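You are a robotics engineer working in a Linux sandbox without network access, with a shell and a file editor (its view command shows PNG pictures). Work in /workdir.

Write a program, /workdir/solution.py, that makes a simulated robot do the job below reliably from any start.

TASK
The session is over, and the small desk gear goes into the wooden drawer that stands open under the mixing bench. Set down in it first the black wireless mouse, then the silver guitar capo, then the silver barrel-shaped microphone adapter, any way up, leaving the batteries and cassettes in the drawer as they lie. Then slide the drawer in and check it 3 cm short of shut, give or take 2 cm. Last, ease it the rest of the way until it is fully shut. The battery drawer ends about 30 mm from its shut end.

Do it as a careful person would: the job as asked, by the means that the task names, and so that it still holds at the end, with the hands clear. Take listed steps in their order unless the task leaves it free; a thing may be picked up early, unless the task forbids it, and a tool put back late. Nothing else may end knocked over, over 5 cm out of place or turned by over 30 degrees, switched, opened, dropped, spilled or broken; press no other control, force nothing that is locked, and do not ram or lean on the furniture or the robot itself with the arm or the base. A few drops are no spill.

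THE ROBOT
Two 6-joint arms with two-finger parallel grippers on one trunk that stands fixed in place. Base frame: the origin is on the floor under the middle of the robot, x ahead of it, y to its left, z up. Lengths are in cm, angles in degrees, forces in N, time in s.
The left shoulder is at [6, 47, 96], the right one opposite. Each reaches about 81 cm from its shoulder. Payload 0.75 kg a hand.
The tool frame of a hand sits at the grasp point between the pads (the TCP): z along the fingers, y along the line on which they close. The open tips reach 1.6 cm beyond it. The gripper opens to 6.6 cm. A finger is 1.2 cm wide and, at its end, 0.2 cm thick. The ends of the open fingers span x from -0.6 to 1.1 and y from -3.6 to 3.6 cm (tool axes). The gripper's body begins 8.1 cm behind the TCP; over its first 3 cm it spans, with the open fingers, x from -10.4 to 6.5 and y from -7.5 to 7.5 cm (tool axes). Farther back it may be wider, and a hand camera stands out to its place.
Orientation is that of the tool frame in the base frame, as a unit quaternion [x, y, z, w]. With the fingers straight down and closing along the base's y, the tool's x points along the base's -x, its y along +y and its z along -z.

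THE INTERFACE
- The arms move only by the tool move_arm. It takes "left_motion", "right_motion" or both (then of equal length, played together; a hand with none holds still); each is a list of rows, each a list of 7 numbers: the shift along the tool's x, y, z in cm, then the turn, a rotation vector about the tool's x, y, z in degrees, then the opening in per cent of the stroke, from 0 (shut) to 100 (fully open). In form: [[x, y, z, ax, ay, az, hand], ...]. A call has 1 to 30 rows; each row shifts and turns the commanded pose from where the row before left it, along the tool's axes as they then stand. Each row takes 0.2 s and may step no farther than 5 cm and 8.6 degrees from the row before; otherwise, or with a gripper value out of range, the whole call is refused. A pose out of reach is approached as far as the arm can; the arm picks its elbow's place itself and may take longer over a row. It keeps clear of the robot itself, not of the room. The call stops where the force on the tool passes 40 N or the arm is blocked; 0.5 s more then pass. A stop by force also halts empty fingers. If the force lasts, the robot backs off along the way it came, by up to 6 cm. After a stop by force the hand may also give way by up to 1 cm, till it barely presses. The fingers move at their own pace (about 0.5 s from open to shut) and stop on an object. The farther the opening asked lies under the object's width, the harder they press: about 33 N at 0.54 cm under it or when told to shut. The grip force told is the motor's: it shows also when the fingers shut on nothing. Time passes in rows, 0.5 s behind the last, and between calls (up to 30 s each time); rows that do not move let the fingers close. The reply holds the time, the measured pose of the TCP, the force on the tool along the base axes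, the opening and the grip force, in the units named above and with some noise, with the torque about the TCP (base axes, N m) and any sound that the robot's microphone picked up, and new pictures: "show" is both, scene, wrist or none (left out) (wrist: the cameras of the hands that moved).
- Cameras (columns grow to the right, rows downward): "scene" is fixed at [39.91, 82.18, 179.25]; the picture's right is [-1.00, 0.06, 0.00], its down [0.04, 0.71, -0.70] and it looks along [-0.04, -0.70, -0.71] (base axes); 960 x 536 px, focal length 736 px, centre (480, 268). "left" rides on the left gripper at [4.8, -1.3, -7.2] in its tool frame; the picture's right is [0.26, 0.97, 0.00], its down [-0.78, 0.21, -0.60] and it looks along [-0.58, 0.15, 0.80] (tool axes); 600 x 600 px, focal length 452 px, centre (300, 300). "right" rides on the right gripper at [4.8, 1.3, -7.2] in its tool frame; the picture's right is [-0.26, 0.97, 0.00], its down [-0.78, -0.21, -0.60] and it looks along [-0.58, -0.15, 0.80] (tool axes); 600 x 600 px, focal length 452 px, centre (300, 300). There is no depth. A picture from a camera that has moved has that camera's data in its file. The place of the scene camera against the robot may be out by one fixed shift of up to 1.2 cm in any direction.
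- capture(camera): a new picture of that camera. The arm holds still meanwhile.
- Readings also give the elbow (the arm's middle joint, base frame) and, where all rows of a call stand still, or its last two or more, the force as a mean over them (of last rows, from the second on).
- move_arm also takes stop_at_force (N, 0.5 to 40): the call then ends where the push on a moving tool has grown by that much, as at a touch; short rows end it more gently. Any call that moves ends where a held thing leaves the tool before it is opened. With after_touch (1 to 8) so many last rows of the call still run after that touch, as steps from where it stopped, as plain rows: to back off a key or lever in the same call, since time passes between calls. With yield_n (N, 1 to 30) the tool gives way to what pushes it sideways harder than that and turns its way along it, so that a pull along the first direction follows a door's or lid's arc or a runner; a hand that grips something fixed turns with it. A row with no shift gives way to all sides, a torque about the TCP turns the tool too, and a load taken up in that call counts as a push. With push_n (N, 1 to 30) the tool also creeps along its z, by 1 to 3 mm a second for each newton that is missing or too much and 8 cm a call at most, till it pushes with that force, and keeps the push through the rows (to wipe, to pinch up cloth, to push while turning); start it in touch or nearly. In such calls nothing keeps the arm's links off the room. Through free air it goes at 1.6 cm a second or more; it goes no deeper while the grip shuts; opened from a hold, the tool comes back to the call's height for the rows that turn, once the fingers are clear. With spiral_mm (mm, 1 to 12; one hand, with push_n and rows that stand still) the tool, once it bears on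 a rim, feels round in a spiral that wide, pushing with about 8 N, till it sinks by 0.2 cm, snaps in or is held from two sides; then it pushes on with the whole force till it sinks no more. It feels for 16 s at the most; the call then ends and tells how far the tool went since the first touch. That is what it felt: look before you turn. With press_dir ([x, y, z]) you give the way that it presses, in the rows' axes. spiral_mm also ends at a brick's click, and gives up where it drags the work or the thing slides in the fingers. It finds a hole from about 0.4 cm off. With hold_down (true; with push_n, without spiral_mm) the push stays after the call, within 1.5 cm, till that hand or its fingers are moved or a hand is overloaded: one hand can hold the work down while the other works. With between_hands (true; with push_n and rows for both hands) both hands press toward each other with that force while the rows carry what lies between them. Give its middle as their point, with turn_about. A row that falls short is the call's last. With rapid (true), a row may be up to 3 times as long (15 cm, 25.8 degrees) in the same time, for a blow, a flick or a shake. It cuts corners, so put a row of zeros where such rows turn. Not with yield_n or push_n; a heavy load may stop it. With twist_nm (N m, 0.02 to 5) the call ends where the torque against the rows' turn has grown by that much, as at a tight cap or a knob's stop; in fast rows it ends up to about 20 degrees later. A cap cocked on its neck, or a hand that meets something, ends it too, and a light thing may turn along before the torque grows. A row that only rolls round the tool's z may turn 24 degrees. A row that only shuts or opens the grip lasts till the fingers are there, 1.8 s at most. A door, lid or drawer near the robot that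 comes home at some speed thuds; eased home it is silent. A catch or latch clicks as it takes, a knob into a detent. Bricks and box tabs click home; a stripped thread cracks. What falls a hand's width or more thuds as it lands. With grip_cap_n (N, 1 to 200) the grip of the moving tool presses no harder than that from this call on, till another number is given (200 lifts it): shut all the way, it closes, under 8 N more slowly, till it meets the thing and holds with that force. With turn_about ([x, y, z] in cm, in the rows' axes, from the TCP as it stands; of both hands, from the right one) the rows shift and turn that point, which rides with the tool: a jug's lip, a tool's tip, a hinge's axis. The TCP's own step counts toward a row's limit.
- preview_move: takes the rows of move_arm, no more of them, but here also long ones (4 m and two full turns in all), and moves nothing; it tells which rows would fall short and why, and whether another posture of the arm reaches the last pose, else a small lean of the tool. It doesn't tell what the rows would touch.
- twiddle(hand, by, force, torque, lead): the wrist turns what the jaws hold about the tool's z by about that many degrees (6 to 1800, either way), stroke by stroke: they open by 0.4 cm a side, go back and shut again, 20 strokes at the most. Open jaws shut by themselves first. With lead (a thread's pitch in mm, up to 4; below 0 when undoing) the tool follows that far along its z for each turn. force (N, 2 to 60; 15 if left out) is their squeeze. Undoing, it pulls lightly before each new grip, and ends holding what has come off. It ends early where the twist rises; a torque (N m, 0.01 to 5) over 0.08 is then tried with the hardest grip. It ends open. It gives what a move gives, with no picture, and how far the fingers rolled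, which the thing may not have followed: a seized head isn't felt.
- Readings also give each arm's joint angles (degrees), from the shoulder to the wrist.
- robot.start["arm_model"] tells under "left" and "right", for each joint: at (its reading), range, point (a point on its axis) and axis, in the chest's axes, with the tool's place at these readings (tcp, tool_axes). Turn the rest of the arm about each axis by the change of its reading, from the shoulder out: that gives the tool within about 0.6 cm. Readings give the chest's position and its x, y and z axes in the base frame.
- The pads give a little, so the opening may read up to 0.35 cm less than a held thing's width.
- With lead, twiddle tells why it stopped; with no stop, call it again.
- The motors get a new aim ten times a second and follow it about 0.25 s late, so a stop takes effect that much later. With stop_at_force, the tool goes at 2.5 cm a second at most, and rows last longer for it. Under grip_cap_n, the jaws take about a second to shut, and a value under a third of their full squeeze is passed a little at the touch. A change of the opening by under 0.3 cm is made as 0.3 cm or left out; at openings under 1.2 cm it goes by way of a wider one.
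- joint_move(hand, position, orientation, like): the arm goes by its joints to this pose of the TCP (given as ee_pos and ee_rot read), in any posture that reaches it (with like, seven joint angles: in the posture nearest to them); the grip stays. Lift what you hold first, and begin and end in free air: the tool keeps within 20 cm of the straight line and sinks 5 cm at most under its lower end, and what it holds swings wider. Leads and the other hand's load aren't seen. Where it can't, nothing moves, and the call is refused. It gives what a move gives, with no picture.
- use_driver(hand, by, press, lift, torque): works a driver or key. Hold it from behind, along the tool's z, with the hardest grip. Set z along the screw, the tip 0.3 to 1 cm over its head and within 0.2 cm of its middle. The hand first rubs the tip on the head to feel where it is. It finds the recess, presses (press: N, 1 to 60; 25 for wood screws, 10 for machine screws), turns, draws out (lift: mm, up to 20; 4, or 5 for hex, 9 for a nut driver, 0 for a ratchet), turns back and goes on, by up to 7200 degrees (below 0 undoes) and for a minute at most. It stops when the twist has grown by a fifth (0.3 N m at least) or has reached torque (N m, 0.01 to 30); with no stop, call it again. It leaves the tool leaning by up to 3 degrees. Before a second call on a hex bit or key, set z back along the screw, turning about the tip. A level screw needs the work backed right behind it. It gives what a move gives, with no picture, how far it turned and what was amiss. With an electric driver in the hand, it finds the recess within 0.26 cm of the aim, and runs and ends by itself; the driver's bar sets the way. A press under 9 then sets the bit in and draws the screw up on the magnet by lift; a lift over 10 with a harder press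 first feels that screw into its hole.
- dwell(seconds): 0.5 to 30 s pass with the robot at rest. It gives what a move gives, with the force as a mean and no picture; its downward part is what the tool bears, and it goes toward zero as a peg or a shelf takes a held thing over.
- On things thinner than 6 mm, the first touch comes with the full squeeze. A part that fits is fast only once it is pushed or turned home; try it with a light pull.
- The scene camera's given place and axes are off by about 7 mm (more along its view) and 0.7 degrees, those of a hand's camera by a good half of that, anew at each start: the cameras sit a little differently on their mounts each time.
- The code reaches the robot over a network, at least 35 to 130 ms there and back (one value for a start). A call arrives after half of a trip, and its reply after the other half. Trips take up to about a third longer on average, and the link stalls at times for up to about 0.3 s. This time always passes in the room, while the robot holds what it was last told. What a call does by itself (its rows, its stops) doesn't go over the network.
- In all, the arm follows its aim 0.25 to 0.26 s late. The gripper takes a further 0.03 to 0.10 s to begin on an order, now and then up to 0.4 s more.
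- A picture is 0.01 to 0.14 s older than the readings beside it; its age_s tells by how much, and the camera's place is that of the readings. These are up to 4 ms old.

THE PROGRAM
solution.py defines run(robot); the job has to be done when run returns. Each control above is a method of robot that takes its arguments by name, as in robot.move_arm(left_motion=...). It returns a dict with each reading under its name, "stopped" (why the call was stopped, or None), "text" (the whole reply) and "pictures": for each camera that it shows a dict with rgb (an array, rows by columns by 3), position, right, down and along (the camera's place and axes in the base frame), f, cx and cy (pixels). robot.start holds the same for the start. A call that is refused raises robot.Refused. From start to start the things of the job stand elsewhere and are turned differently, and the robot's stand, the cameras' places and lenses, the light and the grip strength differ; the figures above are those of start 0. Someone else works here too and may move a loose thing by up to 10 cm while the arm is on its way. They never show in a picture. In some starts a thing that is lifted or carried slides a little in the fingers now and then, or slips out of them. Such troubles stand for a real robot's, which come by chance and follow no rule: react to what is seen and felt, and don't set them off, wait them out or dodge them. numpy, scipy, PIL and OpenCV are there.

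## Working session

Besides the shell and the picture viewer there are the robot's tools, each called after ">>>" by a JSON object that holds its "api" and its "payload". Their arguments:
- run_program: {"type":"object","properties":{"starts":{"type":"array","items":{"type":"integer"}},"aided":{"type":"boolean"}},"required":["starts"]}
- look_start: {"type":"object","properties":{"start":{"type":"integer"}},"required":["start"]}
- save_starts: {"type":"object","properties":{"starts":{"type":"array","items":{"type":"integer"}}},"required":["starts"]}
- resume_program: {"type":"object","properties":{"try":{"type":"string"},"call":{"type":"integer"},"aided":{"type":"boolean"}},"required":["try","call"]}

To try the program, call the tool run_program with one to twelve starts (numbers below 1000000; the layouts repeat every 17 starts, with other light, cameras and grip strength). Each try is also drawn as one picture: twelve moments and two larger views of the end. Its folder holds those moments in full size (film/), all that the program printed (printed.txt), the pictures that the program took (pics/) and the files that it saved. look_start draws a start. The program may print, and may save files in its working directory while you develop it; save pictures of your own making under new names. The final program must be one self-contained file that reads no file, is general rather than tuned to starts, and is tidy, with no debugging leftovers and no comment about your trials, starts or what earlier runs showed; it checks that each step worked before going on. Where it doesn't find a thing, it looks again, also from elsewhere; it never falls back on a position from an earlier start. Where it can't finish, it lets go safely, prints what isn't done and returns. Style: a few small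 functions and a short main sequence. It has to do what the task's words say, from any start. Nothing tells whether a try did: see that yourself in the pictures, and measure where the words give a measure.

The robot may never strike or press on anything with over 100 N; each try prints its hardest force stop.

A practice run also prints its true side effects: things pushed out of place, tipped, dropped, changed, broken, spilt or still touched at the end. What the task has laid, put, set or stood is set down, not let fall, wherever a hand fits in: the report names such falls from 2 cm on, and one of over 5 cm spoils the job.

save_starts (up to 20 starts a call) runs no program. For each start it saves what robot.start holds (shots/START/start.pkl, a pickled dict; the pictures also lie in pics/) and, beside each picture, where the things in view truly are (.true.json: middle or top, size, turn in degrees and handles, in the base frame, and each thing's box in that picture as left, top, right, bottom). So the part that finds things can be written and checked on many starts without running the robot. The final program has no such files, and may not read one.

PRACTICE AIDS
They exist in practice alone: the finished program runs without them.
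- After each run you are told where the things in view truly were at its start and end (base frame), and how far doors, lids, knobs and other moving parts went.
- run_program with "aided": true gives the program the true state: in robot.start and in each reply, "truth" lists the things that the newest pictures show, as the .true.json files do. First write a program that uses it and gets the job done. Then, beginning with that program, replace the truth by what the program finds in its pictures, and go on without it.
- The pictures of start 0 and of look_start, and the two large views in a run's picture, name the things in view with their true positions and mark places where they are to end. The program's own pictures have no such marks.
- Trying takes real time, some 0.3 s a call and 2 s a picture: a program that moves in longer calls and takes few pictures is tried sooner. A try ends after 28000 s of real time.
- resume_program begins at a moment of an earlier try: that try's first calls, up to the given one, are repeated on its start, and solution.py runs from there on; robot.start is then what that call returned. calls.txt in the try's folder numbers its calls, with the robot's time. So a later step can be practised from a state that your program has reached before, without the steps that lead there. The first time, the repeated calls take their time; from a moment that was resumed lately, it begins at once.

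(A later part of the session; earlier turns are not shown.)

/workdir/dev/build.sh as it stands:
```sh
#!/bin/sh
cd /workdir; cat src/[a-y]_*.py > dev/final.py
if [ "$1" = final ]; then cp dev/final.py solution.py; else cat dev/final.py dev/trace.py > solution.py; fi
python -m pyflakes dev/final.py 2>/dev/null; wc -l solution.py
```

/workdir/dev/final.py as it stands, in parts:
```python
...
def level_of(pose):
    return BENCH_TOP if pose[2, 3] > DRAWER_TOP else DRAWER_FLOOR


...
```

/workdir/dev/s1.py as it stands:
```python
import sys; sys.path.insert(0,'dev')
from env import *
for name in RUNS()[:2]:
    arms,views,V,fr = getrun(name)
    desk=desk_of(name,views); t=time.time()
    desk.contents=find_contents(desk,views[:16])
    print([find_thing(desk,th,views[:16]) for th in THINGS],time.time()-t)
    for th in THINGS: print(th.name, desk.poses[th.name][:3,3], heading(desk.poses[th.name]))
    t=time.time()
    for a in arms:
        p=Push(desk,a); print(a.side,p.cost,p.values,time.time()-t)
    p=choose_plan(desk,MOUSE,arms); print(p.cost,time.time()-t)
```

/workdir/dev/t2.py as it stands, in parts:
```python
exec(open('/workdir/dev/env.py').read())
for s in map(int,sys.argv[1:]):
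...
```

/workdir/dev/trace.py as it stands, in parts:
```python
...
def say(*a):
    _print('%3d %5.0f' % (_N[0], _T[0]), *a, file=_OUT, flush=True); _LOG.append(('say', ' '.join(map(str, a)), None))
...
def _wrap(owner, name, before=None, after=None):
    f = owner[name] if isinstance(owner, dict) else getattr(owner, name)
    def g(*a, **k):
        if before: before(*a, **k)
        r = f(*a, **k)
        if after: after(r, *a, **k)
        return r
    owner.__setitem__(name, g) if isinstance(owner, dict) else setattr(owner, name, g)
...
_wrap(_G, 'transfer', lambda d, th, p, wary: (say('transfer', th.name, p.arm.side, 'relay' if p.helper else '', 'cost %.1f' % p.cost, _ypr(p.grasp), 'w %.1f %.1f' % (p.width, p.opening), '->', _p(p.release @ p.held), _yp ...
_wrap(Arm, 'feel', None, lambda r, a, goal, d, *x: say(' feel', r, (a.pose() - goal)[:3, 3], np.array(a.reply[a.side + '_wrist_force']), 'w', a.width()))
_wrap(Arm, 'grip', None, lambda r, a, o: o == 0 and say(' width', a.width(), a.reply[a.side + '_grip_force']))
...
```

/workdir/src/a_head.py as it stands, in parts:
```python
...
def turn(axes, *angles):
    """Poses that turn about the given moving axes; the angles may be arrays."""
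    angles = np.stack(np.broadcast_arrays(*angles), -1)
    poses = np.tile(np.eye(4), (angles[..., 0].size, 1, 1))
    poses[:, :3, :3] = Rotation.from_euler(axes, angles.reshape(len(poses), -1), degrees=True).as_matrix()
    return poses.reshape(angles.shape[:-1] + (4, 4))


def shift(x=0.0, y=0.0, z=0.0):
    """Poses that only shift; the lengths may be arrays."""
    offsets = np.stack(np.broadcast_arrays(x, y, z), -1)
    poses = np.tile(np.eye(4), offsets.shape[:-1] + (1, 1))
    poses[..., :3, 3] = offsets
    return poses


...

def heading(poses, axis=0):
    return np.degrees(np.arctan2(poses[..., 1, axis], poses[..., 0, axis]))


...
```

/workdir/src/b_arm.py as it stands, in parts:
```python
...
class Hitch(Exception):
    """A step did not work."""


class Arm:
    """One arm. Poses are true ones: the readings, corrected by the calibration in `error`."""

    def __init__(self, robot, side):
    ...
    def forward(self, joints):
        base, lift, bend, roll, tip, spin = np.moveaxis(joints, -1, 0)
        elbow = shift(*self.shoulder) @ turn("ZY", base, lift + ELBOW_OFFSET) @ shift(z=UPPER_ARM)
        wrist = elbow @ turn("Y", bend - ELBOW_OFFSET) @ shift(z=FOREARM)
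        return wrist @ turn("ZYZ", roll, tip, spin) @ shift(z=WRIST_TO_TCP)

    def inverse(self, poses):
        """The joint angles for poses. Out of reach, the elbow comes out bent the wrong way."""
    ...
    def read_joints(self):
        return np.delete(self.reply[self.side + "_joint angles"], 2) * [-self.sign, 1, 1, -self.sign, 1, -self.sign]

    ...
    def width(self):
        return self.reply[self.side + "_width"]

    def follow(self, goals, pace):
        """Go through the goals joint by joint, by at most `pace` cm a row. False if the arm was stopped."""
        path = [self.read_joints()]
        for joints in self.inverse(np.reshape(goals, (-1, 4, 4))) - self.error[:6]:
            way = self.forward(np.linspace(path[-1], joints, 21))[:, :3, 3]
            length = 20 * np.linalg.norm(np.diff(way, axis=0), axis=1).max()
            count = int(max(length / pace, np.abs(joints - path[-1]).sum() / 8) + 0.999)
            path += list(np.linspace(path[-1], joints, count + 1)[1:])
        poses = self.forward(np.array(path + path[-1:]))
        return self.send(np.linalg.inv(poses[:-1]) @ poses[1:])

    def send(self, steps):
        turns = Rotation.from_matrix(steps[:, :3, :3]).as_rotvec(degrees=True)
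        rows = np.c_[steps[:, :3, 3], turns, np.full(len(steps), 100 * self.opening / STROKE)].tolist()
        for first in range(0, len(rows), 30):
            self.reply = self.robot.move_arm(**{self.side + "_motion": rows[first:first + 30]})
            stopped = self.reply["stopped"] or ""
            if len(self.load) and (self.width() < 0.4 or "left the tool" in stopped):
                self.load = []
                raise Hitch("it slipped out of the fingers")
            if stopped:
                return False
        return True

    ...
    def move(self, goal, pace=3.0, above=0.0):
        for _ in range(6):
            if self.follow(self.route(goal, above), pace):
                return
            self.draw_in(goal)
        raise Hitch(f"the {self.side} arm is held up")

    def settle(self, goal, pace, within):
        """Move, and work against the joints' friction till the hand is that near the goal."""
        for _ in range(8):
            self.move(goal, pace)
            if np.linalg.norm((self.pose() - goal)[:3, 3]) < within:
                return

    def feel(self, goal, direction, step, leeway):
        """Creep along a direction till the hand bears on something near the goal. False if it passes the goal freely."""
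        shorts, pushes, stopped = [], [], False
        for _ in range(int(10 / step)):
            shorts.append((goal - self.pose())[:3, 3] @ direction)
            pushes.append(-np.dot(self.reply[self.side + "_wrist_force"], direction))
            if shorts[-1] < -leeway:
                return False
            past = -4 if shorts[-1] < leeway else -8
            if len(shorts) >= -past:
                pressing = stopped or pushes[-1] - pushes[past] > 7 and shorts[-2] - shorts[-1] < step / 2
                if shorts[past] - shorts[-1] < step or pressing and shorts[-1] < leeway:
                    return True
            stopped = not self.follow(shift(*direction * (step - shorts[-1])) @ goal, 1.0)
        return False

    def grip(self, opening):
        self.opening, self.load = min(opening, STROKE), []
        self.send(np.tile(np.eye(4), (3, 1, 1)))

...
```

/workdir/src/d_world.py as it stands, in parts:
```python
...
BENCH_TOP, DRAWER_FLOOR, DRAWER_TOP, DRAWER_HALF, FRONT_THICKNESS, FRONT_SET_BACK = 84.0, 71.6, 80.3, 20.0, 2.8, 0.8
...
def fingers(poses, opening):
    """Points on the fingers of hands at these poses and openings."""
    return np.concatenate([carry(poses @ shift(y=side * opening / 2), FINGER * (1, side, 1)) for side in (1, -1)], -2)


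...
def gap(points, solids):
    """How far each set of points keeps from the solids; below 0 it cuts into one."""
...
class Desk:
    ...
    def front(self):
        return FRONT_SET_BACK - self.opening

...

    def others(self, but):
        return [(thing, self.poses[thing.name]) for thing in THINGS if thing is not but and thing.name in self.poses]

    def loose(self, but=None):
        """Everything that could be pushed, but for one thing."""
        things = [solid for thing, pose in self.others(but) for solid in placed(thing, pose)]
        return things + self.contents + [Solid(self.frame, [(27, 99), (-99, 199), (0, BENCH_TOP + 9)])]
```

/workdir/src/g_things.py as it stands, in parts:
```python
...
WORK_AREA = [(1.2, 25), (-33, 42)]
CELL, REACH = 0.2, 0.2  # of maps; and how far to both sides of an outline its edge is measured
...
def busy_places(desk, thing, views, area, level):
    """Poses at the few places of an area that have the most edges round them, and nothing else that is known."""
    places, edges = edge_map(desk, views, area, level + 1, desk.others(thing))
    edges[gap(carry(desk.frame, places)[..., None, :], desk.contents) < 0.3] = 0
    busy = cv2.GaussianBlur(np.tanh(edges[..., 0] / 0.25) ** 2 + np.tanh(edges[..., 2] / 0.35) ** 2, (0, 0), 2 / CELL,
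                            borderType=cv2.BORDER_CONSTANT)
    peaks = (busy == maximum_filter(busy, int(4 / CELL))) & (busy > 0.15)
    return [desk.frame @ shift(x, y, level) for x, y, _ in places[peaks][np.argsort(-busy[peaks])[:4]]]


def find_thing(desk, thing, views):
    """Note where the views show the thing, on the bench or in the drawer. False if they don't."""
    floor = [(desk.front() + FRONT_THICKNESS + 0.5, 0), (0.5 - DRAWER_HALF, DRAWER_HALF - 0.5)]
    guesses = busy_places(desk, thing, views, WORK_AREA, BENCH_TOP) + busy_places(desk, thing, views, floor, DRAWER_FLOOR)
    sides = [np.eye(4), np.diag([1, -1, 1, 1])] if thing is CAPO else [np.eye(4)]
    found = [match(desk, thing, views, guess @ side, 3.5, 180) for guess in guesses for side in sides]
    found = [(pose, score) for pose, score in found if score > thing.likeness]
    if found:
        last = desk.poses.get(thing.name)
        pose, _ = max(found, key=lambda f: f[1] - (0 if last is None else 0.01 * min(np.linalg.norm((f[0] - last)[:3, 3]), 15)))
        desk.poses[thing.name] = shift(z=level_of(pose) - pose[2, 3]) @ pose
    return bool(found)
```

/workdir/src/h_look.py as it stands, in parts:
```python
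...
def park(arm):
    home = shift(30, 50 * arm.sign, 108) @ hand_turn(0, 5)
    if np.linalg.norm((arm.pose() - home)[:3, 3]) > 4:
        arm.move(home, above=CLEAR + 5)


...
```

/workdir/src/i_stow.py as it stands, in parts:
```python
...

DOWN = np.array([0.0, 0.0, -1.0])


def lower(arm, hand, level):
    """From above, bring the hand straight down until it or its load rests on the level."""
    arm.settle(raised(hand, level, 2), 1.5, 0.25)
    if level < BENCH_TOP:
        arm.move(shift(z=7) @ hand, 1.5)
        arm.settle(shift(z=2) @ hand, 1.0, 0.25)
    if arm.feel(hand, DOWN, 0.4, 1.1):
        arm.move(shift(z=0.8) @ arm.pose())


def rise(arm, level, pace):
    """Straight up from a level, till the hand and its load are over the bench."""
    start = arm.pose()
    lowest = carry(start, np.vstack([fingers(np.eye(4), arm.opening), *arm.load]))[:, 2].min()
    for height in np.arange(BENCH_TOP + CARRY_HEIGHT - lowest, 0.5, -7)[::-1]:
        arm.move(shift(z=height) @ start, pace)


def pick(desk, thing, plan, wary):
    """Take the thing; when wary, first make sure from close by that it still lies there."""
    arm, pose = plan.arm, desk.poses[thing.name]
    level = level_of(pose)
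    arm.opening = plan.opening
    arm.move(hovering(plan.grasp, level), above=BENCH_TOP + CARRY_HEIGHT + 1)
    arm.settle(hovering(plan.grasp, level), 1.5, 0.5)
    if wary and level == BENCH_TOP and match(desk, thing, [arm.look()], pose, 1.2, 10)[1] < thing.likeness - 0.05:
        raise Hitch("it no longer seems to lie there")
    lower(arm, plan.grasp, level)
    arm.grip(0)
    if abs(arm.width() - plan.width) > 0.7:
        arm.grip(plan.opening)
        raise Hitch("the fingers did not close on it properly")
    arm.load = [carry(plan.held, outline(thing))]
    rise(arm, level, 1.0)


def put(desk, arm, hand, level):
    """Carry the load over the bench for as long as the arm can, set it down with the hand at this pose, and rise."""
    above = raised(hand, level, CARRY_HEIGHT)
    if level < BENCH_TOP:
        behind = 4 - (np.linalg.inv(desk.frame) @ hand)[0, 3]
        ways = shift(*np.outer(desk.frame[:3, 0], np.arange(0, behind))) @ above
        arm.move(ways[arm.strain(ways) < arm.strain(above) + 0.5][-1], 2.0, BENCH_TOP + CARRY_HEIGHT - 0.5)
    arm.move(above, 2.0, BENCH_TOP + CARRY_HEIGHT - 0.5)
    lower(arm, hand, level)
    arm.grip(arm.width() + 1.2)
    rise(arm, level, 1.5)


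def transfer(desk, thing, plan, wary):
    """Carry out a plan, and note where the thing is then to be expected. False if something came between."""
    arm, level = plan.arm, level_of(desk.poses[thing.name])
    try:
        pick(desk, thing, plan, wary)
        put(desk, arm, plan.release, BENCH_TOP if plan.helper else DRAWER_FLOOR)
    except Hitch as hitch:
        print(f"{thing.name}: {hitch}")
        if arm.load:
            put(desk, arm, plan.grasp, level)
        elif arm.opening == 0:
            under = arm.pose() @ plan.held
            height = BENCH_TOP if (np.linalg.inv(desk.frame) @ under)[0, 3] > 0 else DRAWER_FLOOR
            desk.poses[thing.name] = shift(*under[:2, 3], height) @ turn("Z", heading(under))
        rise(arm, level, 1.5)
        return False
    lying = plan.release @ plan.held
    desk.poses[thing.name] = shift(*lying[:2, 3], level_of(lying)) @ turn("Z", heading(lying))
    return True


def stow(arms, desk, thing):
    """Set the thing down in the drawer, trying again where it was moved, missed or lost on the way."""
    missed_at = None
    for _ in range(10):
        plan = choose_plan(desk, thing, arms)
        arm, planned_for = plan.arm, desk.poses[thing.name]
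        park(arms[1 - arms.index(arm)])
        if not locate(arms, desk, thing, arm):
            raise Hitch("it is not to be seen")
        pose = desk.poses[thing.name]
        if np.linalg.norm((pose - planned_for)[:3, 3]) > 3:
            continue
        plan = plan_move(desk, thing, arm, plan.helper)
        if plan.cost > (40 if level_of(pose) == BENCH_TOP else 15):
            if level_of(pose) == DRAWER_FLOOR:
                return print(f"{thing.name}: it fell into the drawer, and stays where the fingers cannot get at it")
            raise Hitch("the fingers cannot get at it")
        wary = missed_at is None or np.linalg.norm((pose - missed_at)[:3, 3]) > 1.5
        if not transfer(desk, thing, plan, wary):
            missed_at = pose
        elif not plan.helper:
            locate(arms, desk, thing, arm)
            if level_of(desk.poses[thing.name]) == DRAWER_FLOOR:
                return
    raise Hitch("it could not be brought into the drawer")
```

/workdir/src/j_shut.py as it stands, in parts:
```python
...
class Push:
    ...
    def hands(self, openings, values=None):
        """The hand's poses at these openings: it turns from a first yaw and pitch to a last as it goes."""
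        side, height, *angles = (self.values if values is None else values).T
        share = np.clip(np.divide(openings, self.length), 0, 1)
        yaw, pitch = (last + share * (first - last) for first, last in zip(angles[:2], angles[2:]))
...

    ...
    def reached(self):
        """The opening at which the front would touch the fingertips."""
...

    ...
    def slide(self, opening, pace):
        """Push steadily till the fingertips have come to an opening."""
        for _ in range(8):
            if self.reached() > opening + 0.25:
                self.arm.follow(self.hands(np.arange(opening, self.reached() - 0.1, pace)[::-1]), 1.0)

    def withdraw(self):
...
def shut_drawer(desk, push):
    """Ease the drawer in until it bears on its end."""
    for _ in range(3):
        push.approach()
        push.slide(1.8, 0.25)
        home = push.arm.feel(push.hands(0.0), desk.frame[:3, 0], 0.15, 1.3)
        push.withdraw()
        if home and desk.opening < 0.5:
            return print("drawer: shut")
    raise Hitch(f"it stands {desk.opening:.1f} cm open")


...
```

```bash
cd /workdir && cat > dev/ed.py <<'EOF'
def ed(f,*pairs):
    p='/workdir/src/'+f if not f.startswith('/') else f
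    s=open(p).read()
    for a,b in zip(pairs[::2],pairs[1::2]):
        assert s.count(a)==1,(f,s.count(a),a)
        s=s.replace(a,b)
    open(p,'w').write(s)
EOF
cat > /tmp/e1.py <<'EOF'
import sys; sys.path.insert(0,'/workdir/dev')
from ed import ed
ed('b_arm.py',
'''    """A step did not work."""
''','''    """A step did not work."""


class Slip(Hitch):
    """The thing held has left the fingers."""
''',
'''        poses = self.forward(np.array(path + path[-1:]))
        return self.send(np.linalg.inv(poses[:-1]) @ poses[1:])

    def send(self, steps):
        turns''','''        return self.send(path)

    def trace(self, poses):
        """Make the steps between the poses, without making up for how far the hand is off the first."""
        return self.send(self.inverse(poses) - self.error[:6])

    def send(self, path):
        poses = self.forward(np.array([*path, path[-1]]))
        steps = np.linalg.inv(poses[:-1]) @ poses[1:]
        turns''',
'raise Hitch("it slipped out of the fingers")','raise Slip("it slipped out of the fingers")',
'self.send(np.tile(np.eye(4), (3, 1, 1)))','self.send([self.read_joints()] * 3)',
'''    def feel(self, goal, direction, step, leeway):
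        """Creep along a direction till the hand bears on something near the goal. False if it passes the goal freely."""
        shorts, pushes, stopped = [], [], False
        for _ in range(int(10 / step)):
            shorts.append((goal - self.pose())[:3, 3] @ direction)
            pushes.append(-np.dot(self.reply[self.side + "_wrist_force"], direction))
            if shorts[-1] < -leeway:
                return False
            past = -4 if shorts[-1] < leeway else -8
            if len(shorts) >= -past:
                pressing = stopped or pushes[-1] - pushes[past] > 7 and shorts[-2] - shorts[-1] < step / 2
                if shorts[past] - shorts[-1] < step or pressing and shorts[-1] < leeway:
                    return True
            stopped = not self.follow(shift(*direction * (step - shorts[-1])) @ goal, 1.0)
        return False
''','''    def feel_down(self, goal, step=0.4):
        """Creep down till the hand or its load bears on something, more readily near the goal; 1.6 cm past it at most."""
        heights, pushes, stopped = [], [], False
        for _ in range(60):
            heights.append((self.pose() - goal)[2, 3])
            pushes.append(self.force()[2])
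            near = heights[-1] < 1.1
            past = -4 if near else -8
            if len(heights) >= -past:
                pressing = stopped or (pushes[-1] - pushes[past] > 7 and heights[-2] - heights[-1] < step / 2)
                if heights[past] - heights[-1] < step or (pressing and near):
                    return self.move(shift(z=0.8) @ self.pose())
            if heights[-1] < -1.6:
                return
            stopped = not self.follow(shift(z=heights[-1] - step) @ goal, 1.0)
''',
'''    def follow(self''','''    def force(self):
        return np.array(self.reply[self.side + "_wrist_force"])

    def follow(self''')
ed('d_world.py',
'''    def others(self, but):''','''    def has_room(self, pose):
        """Whether a thing could lie there: on the clear part of the bench, or in the drawer beside what it held."""
        x, y, z = (np.linalg.inv(self.frame) @ pose)[:3, 3]
        if z > DRAWER_TOP:
            return 0 < x < CLUTTER - 3
        return self.front() + FRONT_THICKNESS < x and abs(y) < DRAWER_HALF and gap(pose[None, :3, 3], self.contents) > -1.5

    def expect(self, thing, pose):
        """Note that the thing should lie under this pose."""
        level = BENCH_TOP if (np.linalg.inv(self.frame) @ pose)[0, 3] > 0 else DRAWER_FLOOR
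        self.poses[thing.name] = shift(*pose[:2, 3], level) @ turn("Z", heading(pose))

    def others(self, but):''',
'[(27, 99), (-99, 199)','[(CLUTTER, 99), (-99, 199)',
'DECK = ','CLUTTER = 27.0  # from this far in, the bench carries other gear\nDECK = ')
ed('g_things.py',
'''    guesses = busy_places(desk, thing, views, WORK_AREA, BENCH_TOP) + busy_places(desk, thing, views, floor, DRAWER_FLOOR)
''','''    last = [desk.poses[thing.name]] if thing.name in desk.poses else []
    guesses = last + busy_places(desk, thing, views, WORK_AREA, BENCH_TOP) + busy_places(desk, thing, views, floor, DRAWER_FLOOR)
''',
'''if score > thing.likeness]
    if found:
        last = desk.poses.get(thing.name)
        pose, _ = max(found, key=lambda f: f[1] - (0 if last is None else 0.01 * min(np.linalg.norm((f[0] - last)[:3, 3]), 15)))
''','''if score > thing.likeness and desk.has_room(pose)]
    if found:
        pose, _ = max(found, key=lambda hit: hit[1] - sum(0.01 * min(distance(hit[0], before), 15) for before in last))
''',
'''(busy == maximum_filter(busy, int(4 / CELL)))''','''(busy == maximum_filter(busy, int(4 / CELL)))''')
ed('a_head.py','def heading(','''def distance(pose, other):
    return np.linalg.norm((pose - other)[:3, 3])


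def heading(''')
ed('b_arm.py','np.linalg.norm((self.pose() - goal)[:3, 3])','distance(self.pose(), goal)')
ed('h_look.py','np.linalg.norm((arm.pose() - home)[:3, 3])','distance(arm.pose(), home)')
ed('i_stow.py',
'''
DOWN = np.array([0.0, 0.0, -1.0])

''','\n',
'''    if arm.feel(hand, DOWN, 0.4, 1.1):
        arm.move(shift(z=0.8) @ arm.pose())
''','''    arm.feel_down(hand)
''',
'''def rise(arm, level, pace):
    """Straight up from a level, till''','''def rise(arm, pace):
    """Straight up, till''',
'rise(arm, level, 1.0)','rise(arm, 1.0)',
'''    arm.grip(arm.width() + 1.2)
    rise(arm, level, 1.5)''','''    arm.grip(arm.width() + 1.2)
    rise(arm, 1.5)''',
'''        behind = 4 - (np.linalg.inv(desk.frame) @ hand)[0, 3]
''','''        behind = max(4 - (np.linalg.inv(desk.frame) @ hand)[0, 3], 1)
''',
'''        if arm.load:
            put(desk, arm, plan.grasp, level)
        elif arm.opening == 0:
            under = arm.pose() @ plan.held
            height = BENCH_TOP if (np.linalg.inv(desk.frame) @ under)[0, 3] > 0 else DRAWER_FLOOR
            desk.poses[thing.name] = shift(*under[:2, 3], height) @ turn("Z", heading(under))
        rise(arm, level, 1.5)
        return False
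    lying = plan.release @ plan.held
    desk.poses[thing.name] = shift(*lying[:2, 3], level_of(lying)) @ turn("Z", heading(lying))
    return True
''','''        if isinstance(hitch, Slip):
            desk.expect(thing, arm.pose() @ plan.held)
        elif arm.load:
            put(desk, arm, plan.grasp, level)
        rise(arm, 1.5)
        return False
    desk.expect(thing, plan.release @ plan.held)
    return True
''',
'np.linalg.norm((pose - planned_for)[:3, 3])','distance(pose, planned_for)',
'np.linalg.norm((pose - missed_at)[:3, 3])','distance(pose, missed_at)')
ed('j_shut.py',
'''            if self.reached() > opening + 0.25:
                self.arm.follow(self.hands(np.arange(opening, self.reached() - 0.1, pace)[::-1]), 1.0)
''','''            reached = self.reached()
            if reached > opening + 0.25:
                self.arm.trace(self.hands(np.linspace(reached, opening, int((reached - opening) / pace) + 2)))

    def press_home(self, step=0.15):
        """Push on in small steps till the hand gets no farther though it pushes harder. False if that never comes."""
        places, pushes = [], []
        for _ in range(40):
            free = self.arm.trace(self.hands(self.reached() - np.array([0, step])))
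            places.append(self.reached())
            pushes.append(-self.arm.force() @ self.desk.frame[:3, 0])
            stalled = len(places) > 3 and places[-4] - places[-1] < 1.5 * step and pushes[-1] - pushes[-4] > 7
            if places[-1] < 1.3 and (stalled or not free):
                return True
        return False
''',
'home = push.arm.feel(push.hands(0.0), desk.frame[:3, 0], 0.15, 1.3)','home = push.press_home()')
ed('/workdir/dev/trace.py',
"""_wrap(Arm, 'feel', None, lambda r, a, goal, d, *x: say(' feel', r, (a.pose() - goal)[:3, 3], np.array(a.reply[a.side + '_wrist_force']), 'w', a.width()))""",
"""_wrap(Arm, 'feel_down', None, lambda r, a, goal: say(' feel', (a.pose() - goal)[:3, 3], a.force(), 'w', a.width()))
_wrap(Push, 'press_home', None, lambda r, p: say(' home', r, '%.2f' % p.reached(), p.arm.force()))""")
EOF
python /tmp/e1.py && dev/build.sh && python dev/s1.py | tail -3
```

```text
1082 solution.py
left 1.9112396914588665 [10.2 77.1 -2.8  5.   0.2 61.5] 0.538855791091919
right 1.90330876798867 [-10.7  77.1   0.2   5.    0.1  61.6] 1.091064691543579
1.9324899569517338 4.775619983673096
```

```bash
cd /workdir && python - <<'EOF'
import sys; sys.path.insert(0,'/workdir/dev')
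from ed import ed
ed('d_world.py','self.contents) > -1.5','self.contents) > 0')
EOF
dev/build.sh; cat > dev/o.sh <<'EOF'
#!/bin/sh
# compact view of a run's trace
for d in "$@"; do echo "== $d"; grep -v "look \|contents\|push \|pairs\| slide" /workdir/runs/$d/out.txt | cut -c1-${W:-130}; done
EOF
chmod +x dev/o.sh
```

```text
1082 solution.py
```

>>> {"api": "run_program", "payload": {"starts": [27,28,30,31,33,40]}}

```text
start 27: the program ran to its end; ended at 546 s after 267 calls; force stops 0; side effects: none; picture: runs/011_start27/film.png
truly, at the start (base frame, cm): wireless mouse middle [61.5, 23.8, 85.5], turned -150.0 degrees; battery drawer tray top [49.8, -3.0, 71.6], turned -90.0 degrees; guitar capo middle [66.0, -14.0, 84.6], turned -17.0 degrees; microphone barrel adapter middle [57.0, -17.6, 84.9], turned -122.0 degrees; battery drawer middle [44.0, -3.0, 73.6], slid to 22.0 (shut 0.0, open 30.0); rechargeable cell middle [34.5, -1.2, 72.3], turned -81.0 degrees; rechargeable cell middle [37.9, -0.7, 72.3], turned -81.0 degrees; rechargeable cell middle [41.0, -1.0, 72.3], turned -93.0 degrees; rechargeable cell middle [44.2, -0.7, 72.3], turned -83.0 degrees; rechargeable cell middle [47.2, -1.2, 72.3], turned -85.0 degrees; rechargeable cell middle [34.7, 6.3, 72.3], turned -90.0 degrees; rechargeable cell middle [37.9, 6.2, 72.3], turned -81.0 degrees; rechargeable cell middle [41.5, 6.3, 72.3], turned -94.0 degrees; rechargeable cell middle [44.4, 6.2, 72.3], turned -99.0 degrees; cassette middle [55.9, -15.0, 72.1], turned -88.0 degrees; rechargeable cell middle [47.9, 5.7, 72.3], turned -97.0 degrees
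truly, at the end (base frame, cm): battery drawer middle [66.0, -3.0, 73.6], slid to -0.0 (shut 0.0, open 30.0); arranger keyboard pitch bend lever middle [39.0, -50.0, 74.1], turned to -0.0 degrees (shut 0.0, open 42.0); arranger keyboard octave two c key middle [38.7, -56.2, 74.3], turned to -0.0 degrees (shut 0.0, open 3.0); arranger keyboard octave two d key middle [38.1, -58.6, 74.3], turned to -0.0 degrees (shut 0.0, open 3.0); arranger keyboard octave two c sharp key middle [41.7, -57.5, 75.2], turned to -0.0 degrees (shut 0.0, open 3.0); arranger keyboard octave two d sharp key middle [41.7, -59.7, 75.2], turned to -0.0 degrees (shut 0.0, open 3.0); arranger keyboard octave two e key middle [38.7, -61.0, 74.3], turned to -0.0 degrees (shut 0.0, open 3.0); arranger keyboard octave two f key middle [38.7, -62.9, 74.3], turned to -0.0 degrees (shut 0.0, open 3.0); arranger keyboard octave two f sharp key middle [41.7, -64.2, 75.2], turned to -0.0 degrees (shut 0.0, open 3.0); arranger keyboard octave two g key middle [38.1, -65.3, 74.3], turned to -0.0 degrees (shut 0.0, open 3.0); arranger keyboard octave two g sharp key middle [41.7, -66.4, 75.2], turned to -0.0 degrees (shut 0.0, open 3.0); arranger keyboard octave two a key middle [38.1, -67.5, 74.3], turned to -0.0 degrees (shut 0.0, open 3.0); keyboard volume knob middle [53.0, -46.0, 77.4], turned to 135.0 degrees (shut 0.0, open 270.0); arranger keyboard record button middle [53.0, -52.5, 76.9], slid to -0.0 (shut 0.0, open 0.3); arranger keyboard octave two a sharp key middle [41.7, -68.7, 75.2], turned to -0.0 degrees (shut 0.0, open 3.0); arranger keyboard playback button middle [53.0, -57.3, 76.9], slid to -0.0 (shut 0.0, open 0.3)
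truly, parts that move: battery drawer slides from 0 (shut) to 300 (open) mm: 220 at the start, -0 to 220.1 on the way, -0 at the end; arranger keyboard pitch bend lever turns from 0 (shut) to 42 (open) degrees: -0 at the start, -0 to -0 on the way, -0 at the end; arranger keyboard octave two c key turns from 0 (shut) to 3 (open) degrees: -0 at the start, -0 to -0 on the way, -0 at the end; arranger keyboard octave two c sharp key turns from 0 (shut) to 3 (open) degrees: -0 at the start, -0 to -0 on the way, -0 at the end; arranger keyboard octave two d key turns from 0 (shut) to 3 (open) degrees: -0 at the start, -0 to -0 on the way, -0 at the end; arranger keyboard octave two d sharp key turns from 0 (shut) to 3 (open) degrees: -0 at the start, -0 to -0 on the way, -0 at the end; arranger keyboard octave two e key turns from 0 (shut) to 3 (open) degrees: -0 at the start, -0 to -0 on the way, -0 at the end; arranger keyboard octave two f key turns from 0 (shut) to 3 (open) degrees: -0 at the start, -0 to -0 on the way, -0 at the end
capo: the fingers did not close on it properly
drawer: halted 2.9 cm short of shut
drawer: shut

start 28: the program ran to its end; ended at 499 s after 226 calls; force stops 1, the hardest at 40 N; side effects: none; picture: runs/011_start28/film.png
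truly, at the start (base frame, cm): wireless mouse middle [55.6, 28.2, 85.5], turned 167.0 degrees; battery drawer tray top [49.8, 2.0, 71.6], turned -90.0 degrees; guitar capo middle [55.9, 11.4, 84.6], turned 10.0 degrees; microphone barrel adapter middle [64.8, -11.6, 84.9], turned 141.0 degrees; battery drawer middle [44.0, 2.0, 73.6], slid to 22.0 (shut 0.0, open 30.0); rechargeable cell middle [34.5, 3.8, 72.3], turned -81.0 degrees; rechargeable cell middle [37.9, 4.3, 72.3], turned -81.0 degrees; rechargeable cell middle [41.0, 4.0, 72.3], turned -93.0 degrees; rechargeable cell middle [34.8, 17.7, 72.3], turned -94.0 degrees; rechargeable cell middle [38.2, 18.2, 72.3], turned -101.0 degrees; rechargeable cell middle [41.4, 18.0, 72.3], turned -85.0 degrees; rechargeable cell middle [44.2, 4.3, 72.3], turned -83.0 degrees; rechargeable cell middle [44.7, 17.9, 72.3], turned -81.0 degrees; rechargeable cell middle [34.7, 11.3, 72.3], turned -90.0 degrees; rechargeable cell middle [47.2, 3.8, 72.3], turned -85.0 degrees; rechargeable cell middle [37.9, 11.2, 72.3], turned -81.0 degrees
truly, at the end (base frame, cm): wireless mouse middle [63.2, -5.4, 73.1], turned 176.0 degrees; guitar capo middle [56.5, -3.2, 72.2], turned -20.0 degrees; battery drawer middle [66.0, 2.0, 73.6], slid to -0.0 (shut 0.0, open 30.0); arranger keyboard octave two d key middle [38.1, -53.6, 74.3], turned to -0.0 degrees (shut 0.0, open 3.0); arranger keyboard octave two c key middle [38.7, -51.2, 74.3], turned to -0.0 degrees (shut 0.0, open 3.0); arranger keyboard octave two c sharp key middle [41.7, -52.5, 75.2], turned to -0.0 degrees (shut 0.0, open 3.0); arranger keyboard octave two d sharp key middle [41.7, -54.7, 75.2], turned to -0.0 degrees (shut 0.0, open 3.0); arranger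 keyboard octave two e key middle [38.7, -56.0, 74.3], turned to -0.0 degrees (shut 0.0, open 3.0); arranger keyboard pitch bend lever middle [39.0, -45.0, 74.1], turned to -0.0 degrees (shut 0.0, open 42.0); arranger keyboard octave two f key middle [38.7, -57.9, 74.3], turned to -0.0 degrees (shut 0.0, open 3.0); arranger keyboard octave two f sharp key middle [41.7, -59.2, 75.2], turned to -0.0 degrees (shut 0.0, open 3.0); arranger keyboard octave two g key middle [38.1, -60.3, 74.3], turned to -0.0 degrees (shut 0.0, open 3.0); arranger keyboard octave two g sharp key middle [41.7, -61.4, 75.2], turned to -0.0 degrees (shut 0.0, open 3.0); arranger keyboard octave two a key middle [38.1, -62.6, 74.3], turned to -0.0 degrees (shut 0.0, open 3.0); arranger keyboard octave two a sharp key middle [41.7, -63.7, 75.2], turned to -0.0 degrees (shut 0.0, open 3.0); arranger keyboard octave two b key middle [38.7, -64.9, 74.3], turned to -0.0 degrees (shut 0.0, open 3.0)
truly, parts that move: battery drawer slides from 0 (shut) to 300 (open) mm: 220 at the start, -0 to 220 on the way, -0 at the end; arranger keyboard transpose button slides from 0 (shut) to 3 (open) mm: -0 at the start, -0 to -0 on the way, -0 at the end; tone channel fader slides from 0 (shut) to 60 (open) mm: 0 at the start, 0 to 0 on the way, 0 at the end; phono channel fader slides from 0 (shut) to 60 (open) mm: 0 at the start, 0 to 0 on the way, 0 at the end; recorder record button slides from 0 (shut) to 3 (open) mm: -0 at the start, -0 to -0 on the way, -0 at the end; arranger keyboard octave two c key turns from 0 (shut) to 3 (open) degrees: -0 at the start, -0 to -0 on the way, -0 at the end; arranger keyboard octave two d key turns from 0 (shut) to 3 (open) degrees: -0 at the start, -0 to -0 on the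 way, -0 at the end; arranger keyboard octave two c sharp key turns from 0 (shut) to 3 (open) degrees: -0 at the start, -0 to -0 on the way, -0 at the end
drawer: halted 3.0 cm short of shut
drawer: shut

start 30: the program ran to its end; ended at 566 s after 259 calls; force stops 5, the hardest at 53 N; side effects: none; picture: runs/011_start30/film.png
truly, at the start (base frame, cm): wireless mouse middle [61.7, 3.6, 85.5], turned -161.0 degrees; battery drawer tray top [54.8, -3.0, 71.6], turned -90.0 degrees; guitar capo middle [58.7, -6.9, 84.6], turned -5.0 degrees; microphone barrel adapter middle [61.7, -23.5, 84.9], turned 58.0 degrees; battery drawer middle [49.0, -3.0, 73.6], slid to 22.0 (shut 0.0, open 30.0); rechargeable cell middle [39.8, 12.8, 72.3], turned -94.0 degrees; rechargeable cell middle [39.7, 6.3, 72.3], turned -90.0 degrees; rechargeable cell middle [43.2, 13.2, 72.3], turned -101.0 degrees; rechargeable cell middle [42.9, 6.2, 72.3], turned -81.0 degrees; rechargeable cell middle [46.4, 13.0, 72.3], turned -85.0 degrees; rechargeable cell middle [46.5, 6.3, 72.3], turned -94.0 degrees; rechargeable cell middle [39.5, -1.2, 72.3], turned -81.0 degrees; rechargeable cell middle [49.7, 12.9, 72.3], turned -81.0 degrees; rechargeable cell middle [42.9, -0.7, 72.3], turned -81.0 degrees; rechargeable cell middle [49.4, 6.2, 72.3], turned -99.0 degrees; rechargeable cell middle [46.0, -1.0, 72.3], turned -93.0 degrees
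truly, at the end (base frame, cm): wireless mouse middle [69.6, -10.8, 73.1], turned 180.0 degrees; guitar capo middle [71.2, -19.7, 72.2], turned 8.0 degrees; microphone barrel adapter middle [63.1, -15.7, 72.5], turned 89.0 degrees; battery drawer middle [71.0, -3.0, 73.6], slid to -0.0 (shut 0.0, open 30.0); arranger keyboard pitch bend lever middle [44.0, -50.0, 74.1], turned to -0.0 degrees (shut 0.0, open 42.0); arranger keyboard octave two c key middle [43.7, -56.2, 74.3], turned to -0.0 degrees (shut 0.0, open 3.0); arranger keyboard octave two d key middle [43.1, -58.6, 74.3], turned to -0.0 degrees (shut 0.0, open 3.0); arranger keyboard octave two c sharp key middle [46.7, -57.5, 75.2], turned to -0.0 degrees (shut 0.0, open 3.0); arranger keyboard octave two e key middle [43.7, -61.0, 74.3], turned to -0.0 degrees (shut 0.0, open 3.0); arranger keyboard octave two d sharp key middle [46.7, -59.7, 75.2], turned to -0.0 degrees (shut 0.0, open 3.0); arranger keyboard octave two f key middle [43.7, -62.9, 74.3], turned to -0.0 degrees (shut 0.0, open 3.0); arranger keyboard octave two g key middle [43.1, -65.3, 74.3], turned to -0.0 degrees (shut 0.0, open 3.0); arranger keyboard octave two f sharp key middle [46.7, -64.2, 75.2], turned to -0.0 degrees (shut 0.0, open 3.0); arranger keyboard octave two a key middle [43.1, -67.5, 74.3], turned to -0.0 degrees (shut 0.0, open 3.0); arranger keyboard octave two g sharp key middle [46.7, -66.4, 75.2], turned to -0.0 degrees (shut 0.0, open 3.0); arranger keyboard octave two a sharp key middle [46.7, -68.7, 75.2], turned to -0.0 degrees (shut 0.0, open 3.0)
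truly, parts that move: battery drawer slides from 0 (shut) to 300 (open) mm: 220 at the start, -0 to 220 on the way, -0 at the end; arranger keyboard pitch bend lever turns from 0 (shut) to 42 (open) degrees: -0 at the start, -0 to -0 on the way, -0 at the end; arranger keyboard record button slides from 0 (shut) to 3 (open) mm: -0 at the start, -0 to -0 on the way, -0 at the end; arranger keyboard playback button slides from 0 (shut) to 3 (open) mm: -0 at the start, -0 to -0 on the way, -0 at the end; tone channel fader slides from 0 (shut) to 60 (open) mm: 0 at the start, 0 to 0 on the way, 0 at the end; phono channel fader slides from 0 (shut) to 60 (open) mm: 0 at the start, 0 to 0 on the way, 0 at the end; arranger keyboard octave two c key turns from 0 (shut) to 3 (open) degrees: -0 at the start, -0 to -0 on the way, -0 at the end; arranger keyboard octave two d key turns from 0 (shut) to 3 (open) degrees: -0 at the start, -0 to -0 on the way, -0 at the end
capo: the fingers did not close on it properly
drawer: halted 3.0 cm short of shut
drawer: shut

start 31: the program ran to its end; ended at 485 s after 223 calls; force stops 1, the hardest at 40 N; side effects: none; picture: runs/011_start31/film.png
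truly, at the start (base frame, cm): wireless mouse middle [70.8, 22.0, 85.5], turned 107.0 degrees; battery drawer tray top [49.8, 2.0, 71.6], turned -90.0 degrees; guitar capo middle [65.5, -6.7, 84.6], turned -129.0 degrees; microphone barrel adapter middle [55.8, -6.2, 84.9], turned -1.0 degrees; battery drawer middle [44.0, 2.0, 73.6], slid to 22.0 (shut 0.0, open 30.0); rechargeable cell middle [34.5, 3.8, 72.3], turned -81.0 degrees; rechargeable cell middle [37.9, 4.3, 72.3], turned -81.0 degrees; rechargeable cell middle [41.0, 4.0, 72.3], turned -93.0 degrees; rechargeable cell middle [44.2, 4.3, 72.3], turned -83.0 degrees; rechargeable cell middle [34.7, 11.3, 72.3], turned -90.0 degrees; rechargeable cell middle [37.9, 11.2, 72.3], turned -81.0 degrees; rechargeable cell middle [47.2, 3.8, 72.3], turned -85.0 degrees; rechargeable cell middle [41.5, 11.3, 72.3], turned -94.0 degrees; rechargeable cell middle [44.4, 11.2, 72.3], turned -99.0 degrees; rechargeable cell middle [34.8, 17.7, 72.3], turned -94.0 degrees
truly, at the end (base frame, cm): wireless mouse middle [65.9, -7.1, 73.1], turned 60.0 degrees; guitar capo middle [56.9, -4.6, 72.2], turned -18.0 degrees; microphone barrel adapter middle [61.5, -13.4, 72.5], turned 4.0 degrees; battery drawer middle [66.0, 2.0, 73.6], slid to -0.0 (shut 0.0, open 30.0); arranger keyboard octave two c key middle [38.7, -51.2, 74.3], turned to -0.0 degrees (shut 0.0, open 3.0); arranger keyboard octave two d key middle [38.1, -53.6, 74.3], turned to -0.0 degrees (shut 0.0, open 3.0); arranger keyboard octave two c sharp key middle [41.7, -52.5, 75.2], turned to -0.0 degrees (shut 0.0, open 3.0); arranger keyboard octave two d sharp key middle [41.7, -54.7, 75.2], turned to -0.0 degrees (shut 0.0, open 3.0); arranger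 keyboard octave two e key middle [38.7, -56.0, 74.3], turned to -0.0 degrees (shut 0.0, open 3.0); arranger keyboard pitch bend lever middle [39.0, -45.0, 74.1], turned to -0.0 degrees (shut 0.0, open 42.0); arranger keyboard octave two f key middle [38.7, -57.9, 74.3], turned to -0.0 degrees (shut 0.0, open 3.0); arranger keyboard octave two f sharp key middle [41.7, -59.2, 75.2], turned to -0.0 degrees (shut 0.0, open 3.0); arranger keyboard octave two g key middle [38.1, -60.3, 74.3], turned to -0.0 degrees (shut 0.0, open 3.0); arranger keyboard octave two g sharp key middle [41.7, -61.4, 75.2], turned to -0.0 degrees (shut 0.0, open 3.0); arranger keyboard octave two a key middle [38.1, -62.6, 74.3], turned to -0.0 degrees (shut 0.0, open 3.0); arranger keyboard octave two a sharp key middle [41.7, -63.7, 75.2], turned to -0.0 degrees (shut 0.0, open 3.0)
truly, parts that move: battery drawer slides from 0 (shut) to 300 (open) mm: 220 at the start, -0 to 220 on the way, -0 at the end; arranger keyboard pitch bend lever turns from 0 (shut) to 42 (open) degrees: -0 at the start, -0 to -0 on the way, -0 at the end; arranger keyboard transpose button slides from 0 (shut) to 3 (open) mm: -0 at the start, -0 to -0 on the way, -0 at the end; tone channel fader slides from 0 (shut) to 60 (open) mm: 0 at the start, 0 to 0 on the way, 0 at the end; phono channel fader slides from 0 (shut) to 60 (open) mm: 0 at the start, 0 to 0 on the way, 0 at the end; recorder record button slides from 0 (shut) to 3 (open) mm: -0 at the start, -0 to -0 on the way, -0 at the end; arranger keyboard octave two c key turns from 0 (shut) to 3 (open) degrees: -0 at the start, -0 to -0 on the way, -0 at the end; arranger keyboard octave two d key turns from 0 (shut) to 3 (open) degrees: -0 at the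 start, -0 to -0 on the way, -0 at the end
drawer: halted 3.2 cm short of shut
drawer: shut

start 33: the program ran to its end; ended at 493 s after 234 calls; force stops 0; side effects: none; picture: runs/011_start33/film.png
truly, at the start (base frame, cm): wireless mouse middle [58.8, 2.1, 85.5], turned -93.0 degrees; battery drawer tray top [49.8, -18.0, 71.6], turned -90.0 degrees; guitar capo middle [56.9, -29.5, 84.6], turned -64.0 degrees; microphone barrel adapter middle [65.7, -18.5, 84.9], turned 39.0 degrees; battery drawer middle [44.0, -18.0, 73.6], slid to 22.0 (shut 0.0, open 30.0); rechargeable cell middle [34.5, -16.2, 72.3], turned -81.0 degrees; rechargeable cell middle [37.9, -15.7, 72.3], turned -81.0 degrees; rechargeable cell middle [41.0, -16.0, 72.3], turned -93.0 degrees; adapter drawer middle [66.0, 72.0, 73.6], slid to 0.0 (shut 0.0, open 30.0); rechargeable cell middle [44.2, -15.7, 72.3], turned -83.0 degrees; rechargeable cell middle [47.2, -16.2, 72.3], turned -85.0 degrees; cassette middle [55.9, -30.0, 72.1], turned -88.0 degrees; rechargeable cell middle [34.7, -8.7, 72.3], turned -90.0 degrees; rechargeable cell middle [37.9, -8.8, 72.3], turned -81.0 degrees; rechargeable cell middle [41.5, -8.7, 72.3], turned -94.0 degrees; rechargeable cell middle [44.4, -8.8, 72.3], turned -99.0 degrees
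truly, at the end (base frame, cm): battery drawer middle [66.0, -18.0, 73.6], slid to -0.0 (shut 0.0, open 30.0); arranger keyboard pitch bend lever middle [39.0, -65.0, 74.1], turned to -0.0 degrees (shut 0.0, open 42.0); keyboard volume knob middle [53.0, -61.0, 77.4], turned to 135.0 degrees (shut 0.0, open 270.0); arranger keyboard octave two c key middle [38.7, -71.2, 74.3], turned to -0.0 degrees (shut 0.0, open 3.0); arranger keyboard octave two c sharp key middle [41.7, -72.5, 75.2], turned to -0.0 degrees (shut 0.0, open 3.0); arranger keyboard octave two d key middle [38.1, -73.6, 74.3], turned to -0.0 degrees (shut 0.0, open 3.0); arranger keyboard record button middle [53.0, -67.5, 76.9], slid to -0.0 (shut 0.0, open 0.3); arranger keyboard octave two d sharp key middle [41.7, -74.7, 75.2], turned to -0.0 degrees (shut 0.0, open 3.0); arranger keyboard octave two e key middle [38.7, -76.0, 74.3], turned to -0.0 degrees (shut 0.0, open 3.0); arranger keyboard octave two f key middle [38.7, -77.9, 74.3], turned to -0.0 degrees (shut 0.0, open 3.0); arranger keyboard power button middle [60.0, -61.0, 76.9], slid to -0.0 (shut 0.0, open 0.3)
truly, parts that move: battery drawer slides from 0 (shut) to 300 (open) mm: 220 at the start, -0 to 220 on the way, -0 at the end; adapter drawer slides from 0 (shut) to 300 (open) mm: 0 at the start, 0 to 0 on the way, 0 at the end; arranger keyboard pitch bend lever turns from 0 (shut) to 42 (open) degrees: -0 at the start, -0 to -0 on the way, -0 at the end; arranger keyboard octave two c key turns from 0 (shut) to 3 (open) degrees: -0 at the start, -0 to -0 on the way, -0 at the end; arranger keyboard octave two c sharp key turns from 0 (shut) to 3 (open) degrees: -0 at the start, -0 to -0 on the way, -0 at the end; arranger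 keyboard octave two d key turns from 0 (shut) to 3 (open) degrees: -0 at the start, -0 to -0 on the way, -0 at the end; arranger keyboard octave two d sharp key turns from 0 (shut) to 3 (open) degrees: -0 at the start, -0 to -0 on the way, -0 at the end; arranger keyboard octave two e key turns from 0 (shut) to 3 (open) degrees: -0 at the start, -0 to -0 on the way, -0 at the end
capo: it no longer seems to lie there
drawer: halted 3.0 cm short of shut
drawer: shut

start 40: the program ran to its end; ended at 668 s after 341 calls; force stops 1, the hardest at 40 N; side effects: none; picture: runs/011_start40/film.png
truly, at the start (base frame, cm): wireless mouse middle [69.0, 18.1, 85.5], turned -108.0 degrees; battery drawer tray top [54.8, 2.0, 71.6], turned -90.0 degrees; guitar capo middle [64.9, -10.5, 84.6], turned -145.0 degrees; microphone barrel adapter middle [61.4, -20.2, 84.9], turned 13.0 degrees; battery drawer middle [49.0, 2.0, 73.6], slid to 22.0 (shut 0.0, open 30.0); rechargeable cell middle [39.5, 3.8, 72.3], turned -81.0 degrees; rechargeable cell middle [42.9, 4.3, 72.3], turned -81.0 degrees; rechargeable cell middle [46.0, 4.0, 72.3], turned -93.0 degrees; rechargeable cell middle [49.2, 4.3, 72.3], turned -83.0 degrees; rechargeable cell middle [39.7, 11.3, 72.3], turned -90.0 degrees; rechargeable cell middle [52.2, 3.8, 72.3], turned -85.0 degrees; rechargeable cell middle [42.9, 11.2, 72.3], turned -81.0 degrees; rechargeable cell middle [46.5, 11.3, 72.3], turned -94.0 degrees; cassette middle [60.9, -10.0, 72.1], turned -88.0 degrees; rechargeable cell middle [49.4, 11.2, 72.3], turned -99.0 degrees; rechargeable cell middle [52.9, 10.7, 72.3], turned -97.0 degrees
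truly, at the end (base frame, cm): battery drawer middle [71.0, 2.0, 73.6], slid to -0.0 (shut 0.0, open 30.0); arranger keyboard octave two d key middle [43.1, -53.6, 74.3], turned to -0.0 degrees (shut 0.0, open 3.0); arranger keyboard octave two c key middle [43.7, -51.2, 74.3], turned to -0.0 degrees (shut 0.0, open 3.0); arranger keyboard octave two e key middle [43.7, -56.0, 74.3], turned to -0.0 degrees (shut 0.0, open 3.0); arranger keyboard octave two c sharp key middle [46.7, -52.5, 75.2], turned to -0.0 degrees (shut 0.0, open 3.0); arranger keyboard pitch bend lever middle [44.0, -45.0, 74.1], turned to -0.0 degrees (shut 0.0, open 42.0); arranger keyboard octave two d sharp key middle [46.7, -54.7, 75.2], turned to -0.0 degrees (shut 0.0, open 3.0); arranger keyboard octave two f key middle [43.7, -57.9, 74.3], turned to -0.0 degrees (shut 0.0, open 3.0); arranger keyboard octave two g key middle [43.1, -60.3, 74.3], turned to -0.0 degrees (shut 0.0, open 3.0); arranger keyboard octave two f sharp key middle [46.7, -59.2, 75.2], turned to -0.0 degrees (shut 0.0, open 3.0); arranger keyboard octave two a key middle [43.1, -62.5, 74.3], turned to -0.0 degrees (shut 0.0, open 3.0); arranger keyboard octave two g sharp key middle [46.7, -61.4, 75.2], turned to -0.0 degrees (shut 0.0, open 3.0); arranger keyboard octave two a sharp key middle [46.7, -63.7, 75.2], turned to -0.0 degrees (shut 0.0, open 3.0); arranger keyboard octave two b key middle [43.7, -64.9, 74.3], turned to -0.0 degrees (shut 0.0, open 3.0); arranger keyboard octave three c key middle [43.7, -66.9, 74.3], turned to -0.0 degrees (shut 0.0, open 3.0); arranger keyboard octave three d key middle [43.1, -69.2, 74.3], turned to -0.0 degrees (shut 0.0, open 3.0)
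truly, parts that move: battery drawer slides from 0 (shut) to 300 (open) mm: 220 at the start, -0 to 220 on the way, -0 at the end; arranger keyboard octave two c key turns from 0 (shut) to 3 (open) degrees: -0 at the start, -0 to -0 on the way, -0 at the end; arranger keyboard octave two d key turns from 0 (shut) to 3 (open) degrees: -0 at the start, -0 to -0 on the way, -0 at the end; arranger keyboard pitch bend lever turns from 0 (shut) to 42 (open) degrees: -0 at the start, -0 to -0 on the way, -0 at the end; arranger keyboard octave two c sharp key turns from 0 (shut) to 3 (open) degrees: -0 at the start, -0 to -0 on the way, -0 at the end; arranger keyboard octave two e key turns from 0 (shut) to 3 (open) degrees: -0 at the start, -0 to -0 on the way, -0 at the end; arranger keyboard octave two d sharp key turns from 0 (shut) to 3 (open) degrees: -0 at the start, -0 to -0 on the way, -0 at the end; arranger keyboard octave two f key turns from 0 (shut) to 3 (open) degrees: -0 at the start, -0 to -0 on the way, -0 at the end
mouse: it slipped out of the fingers
capo: the fingers did not close on it properly
capo: it slipped out of the fingers
capo: the fingers did not close on it properly
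drawer: halted 2.7 cm short of shut
drawer: shut
```

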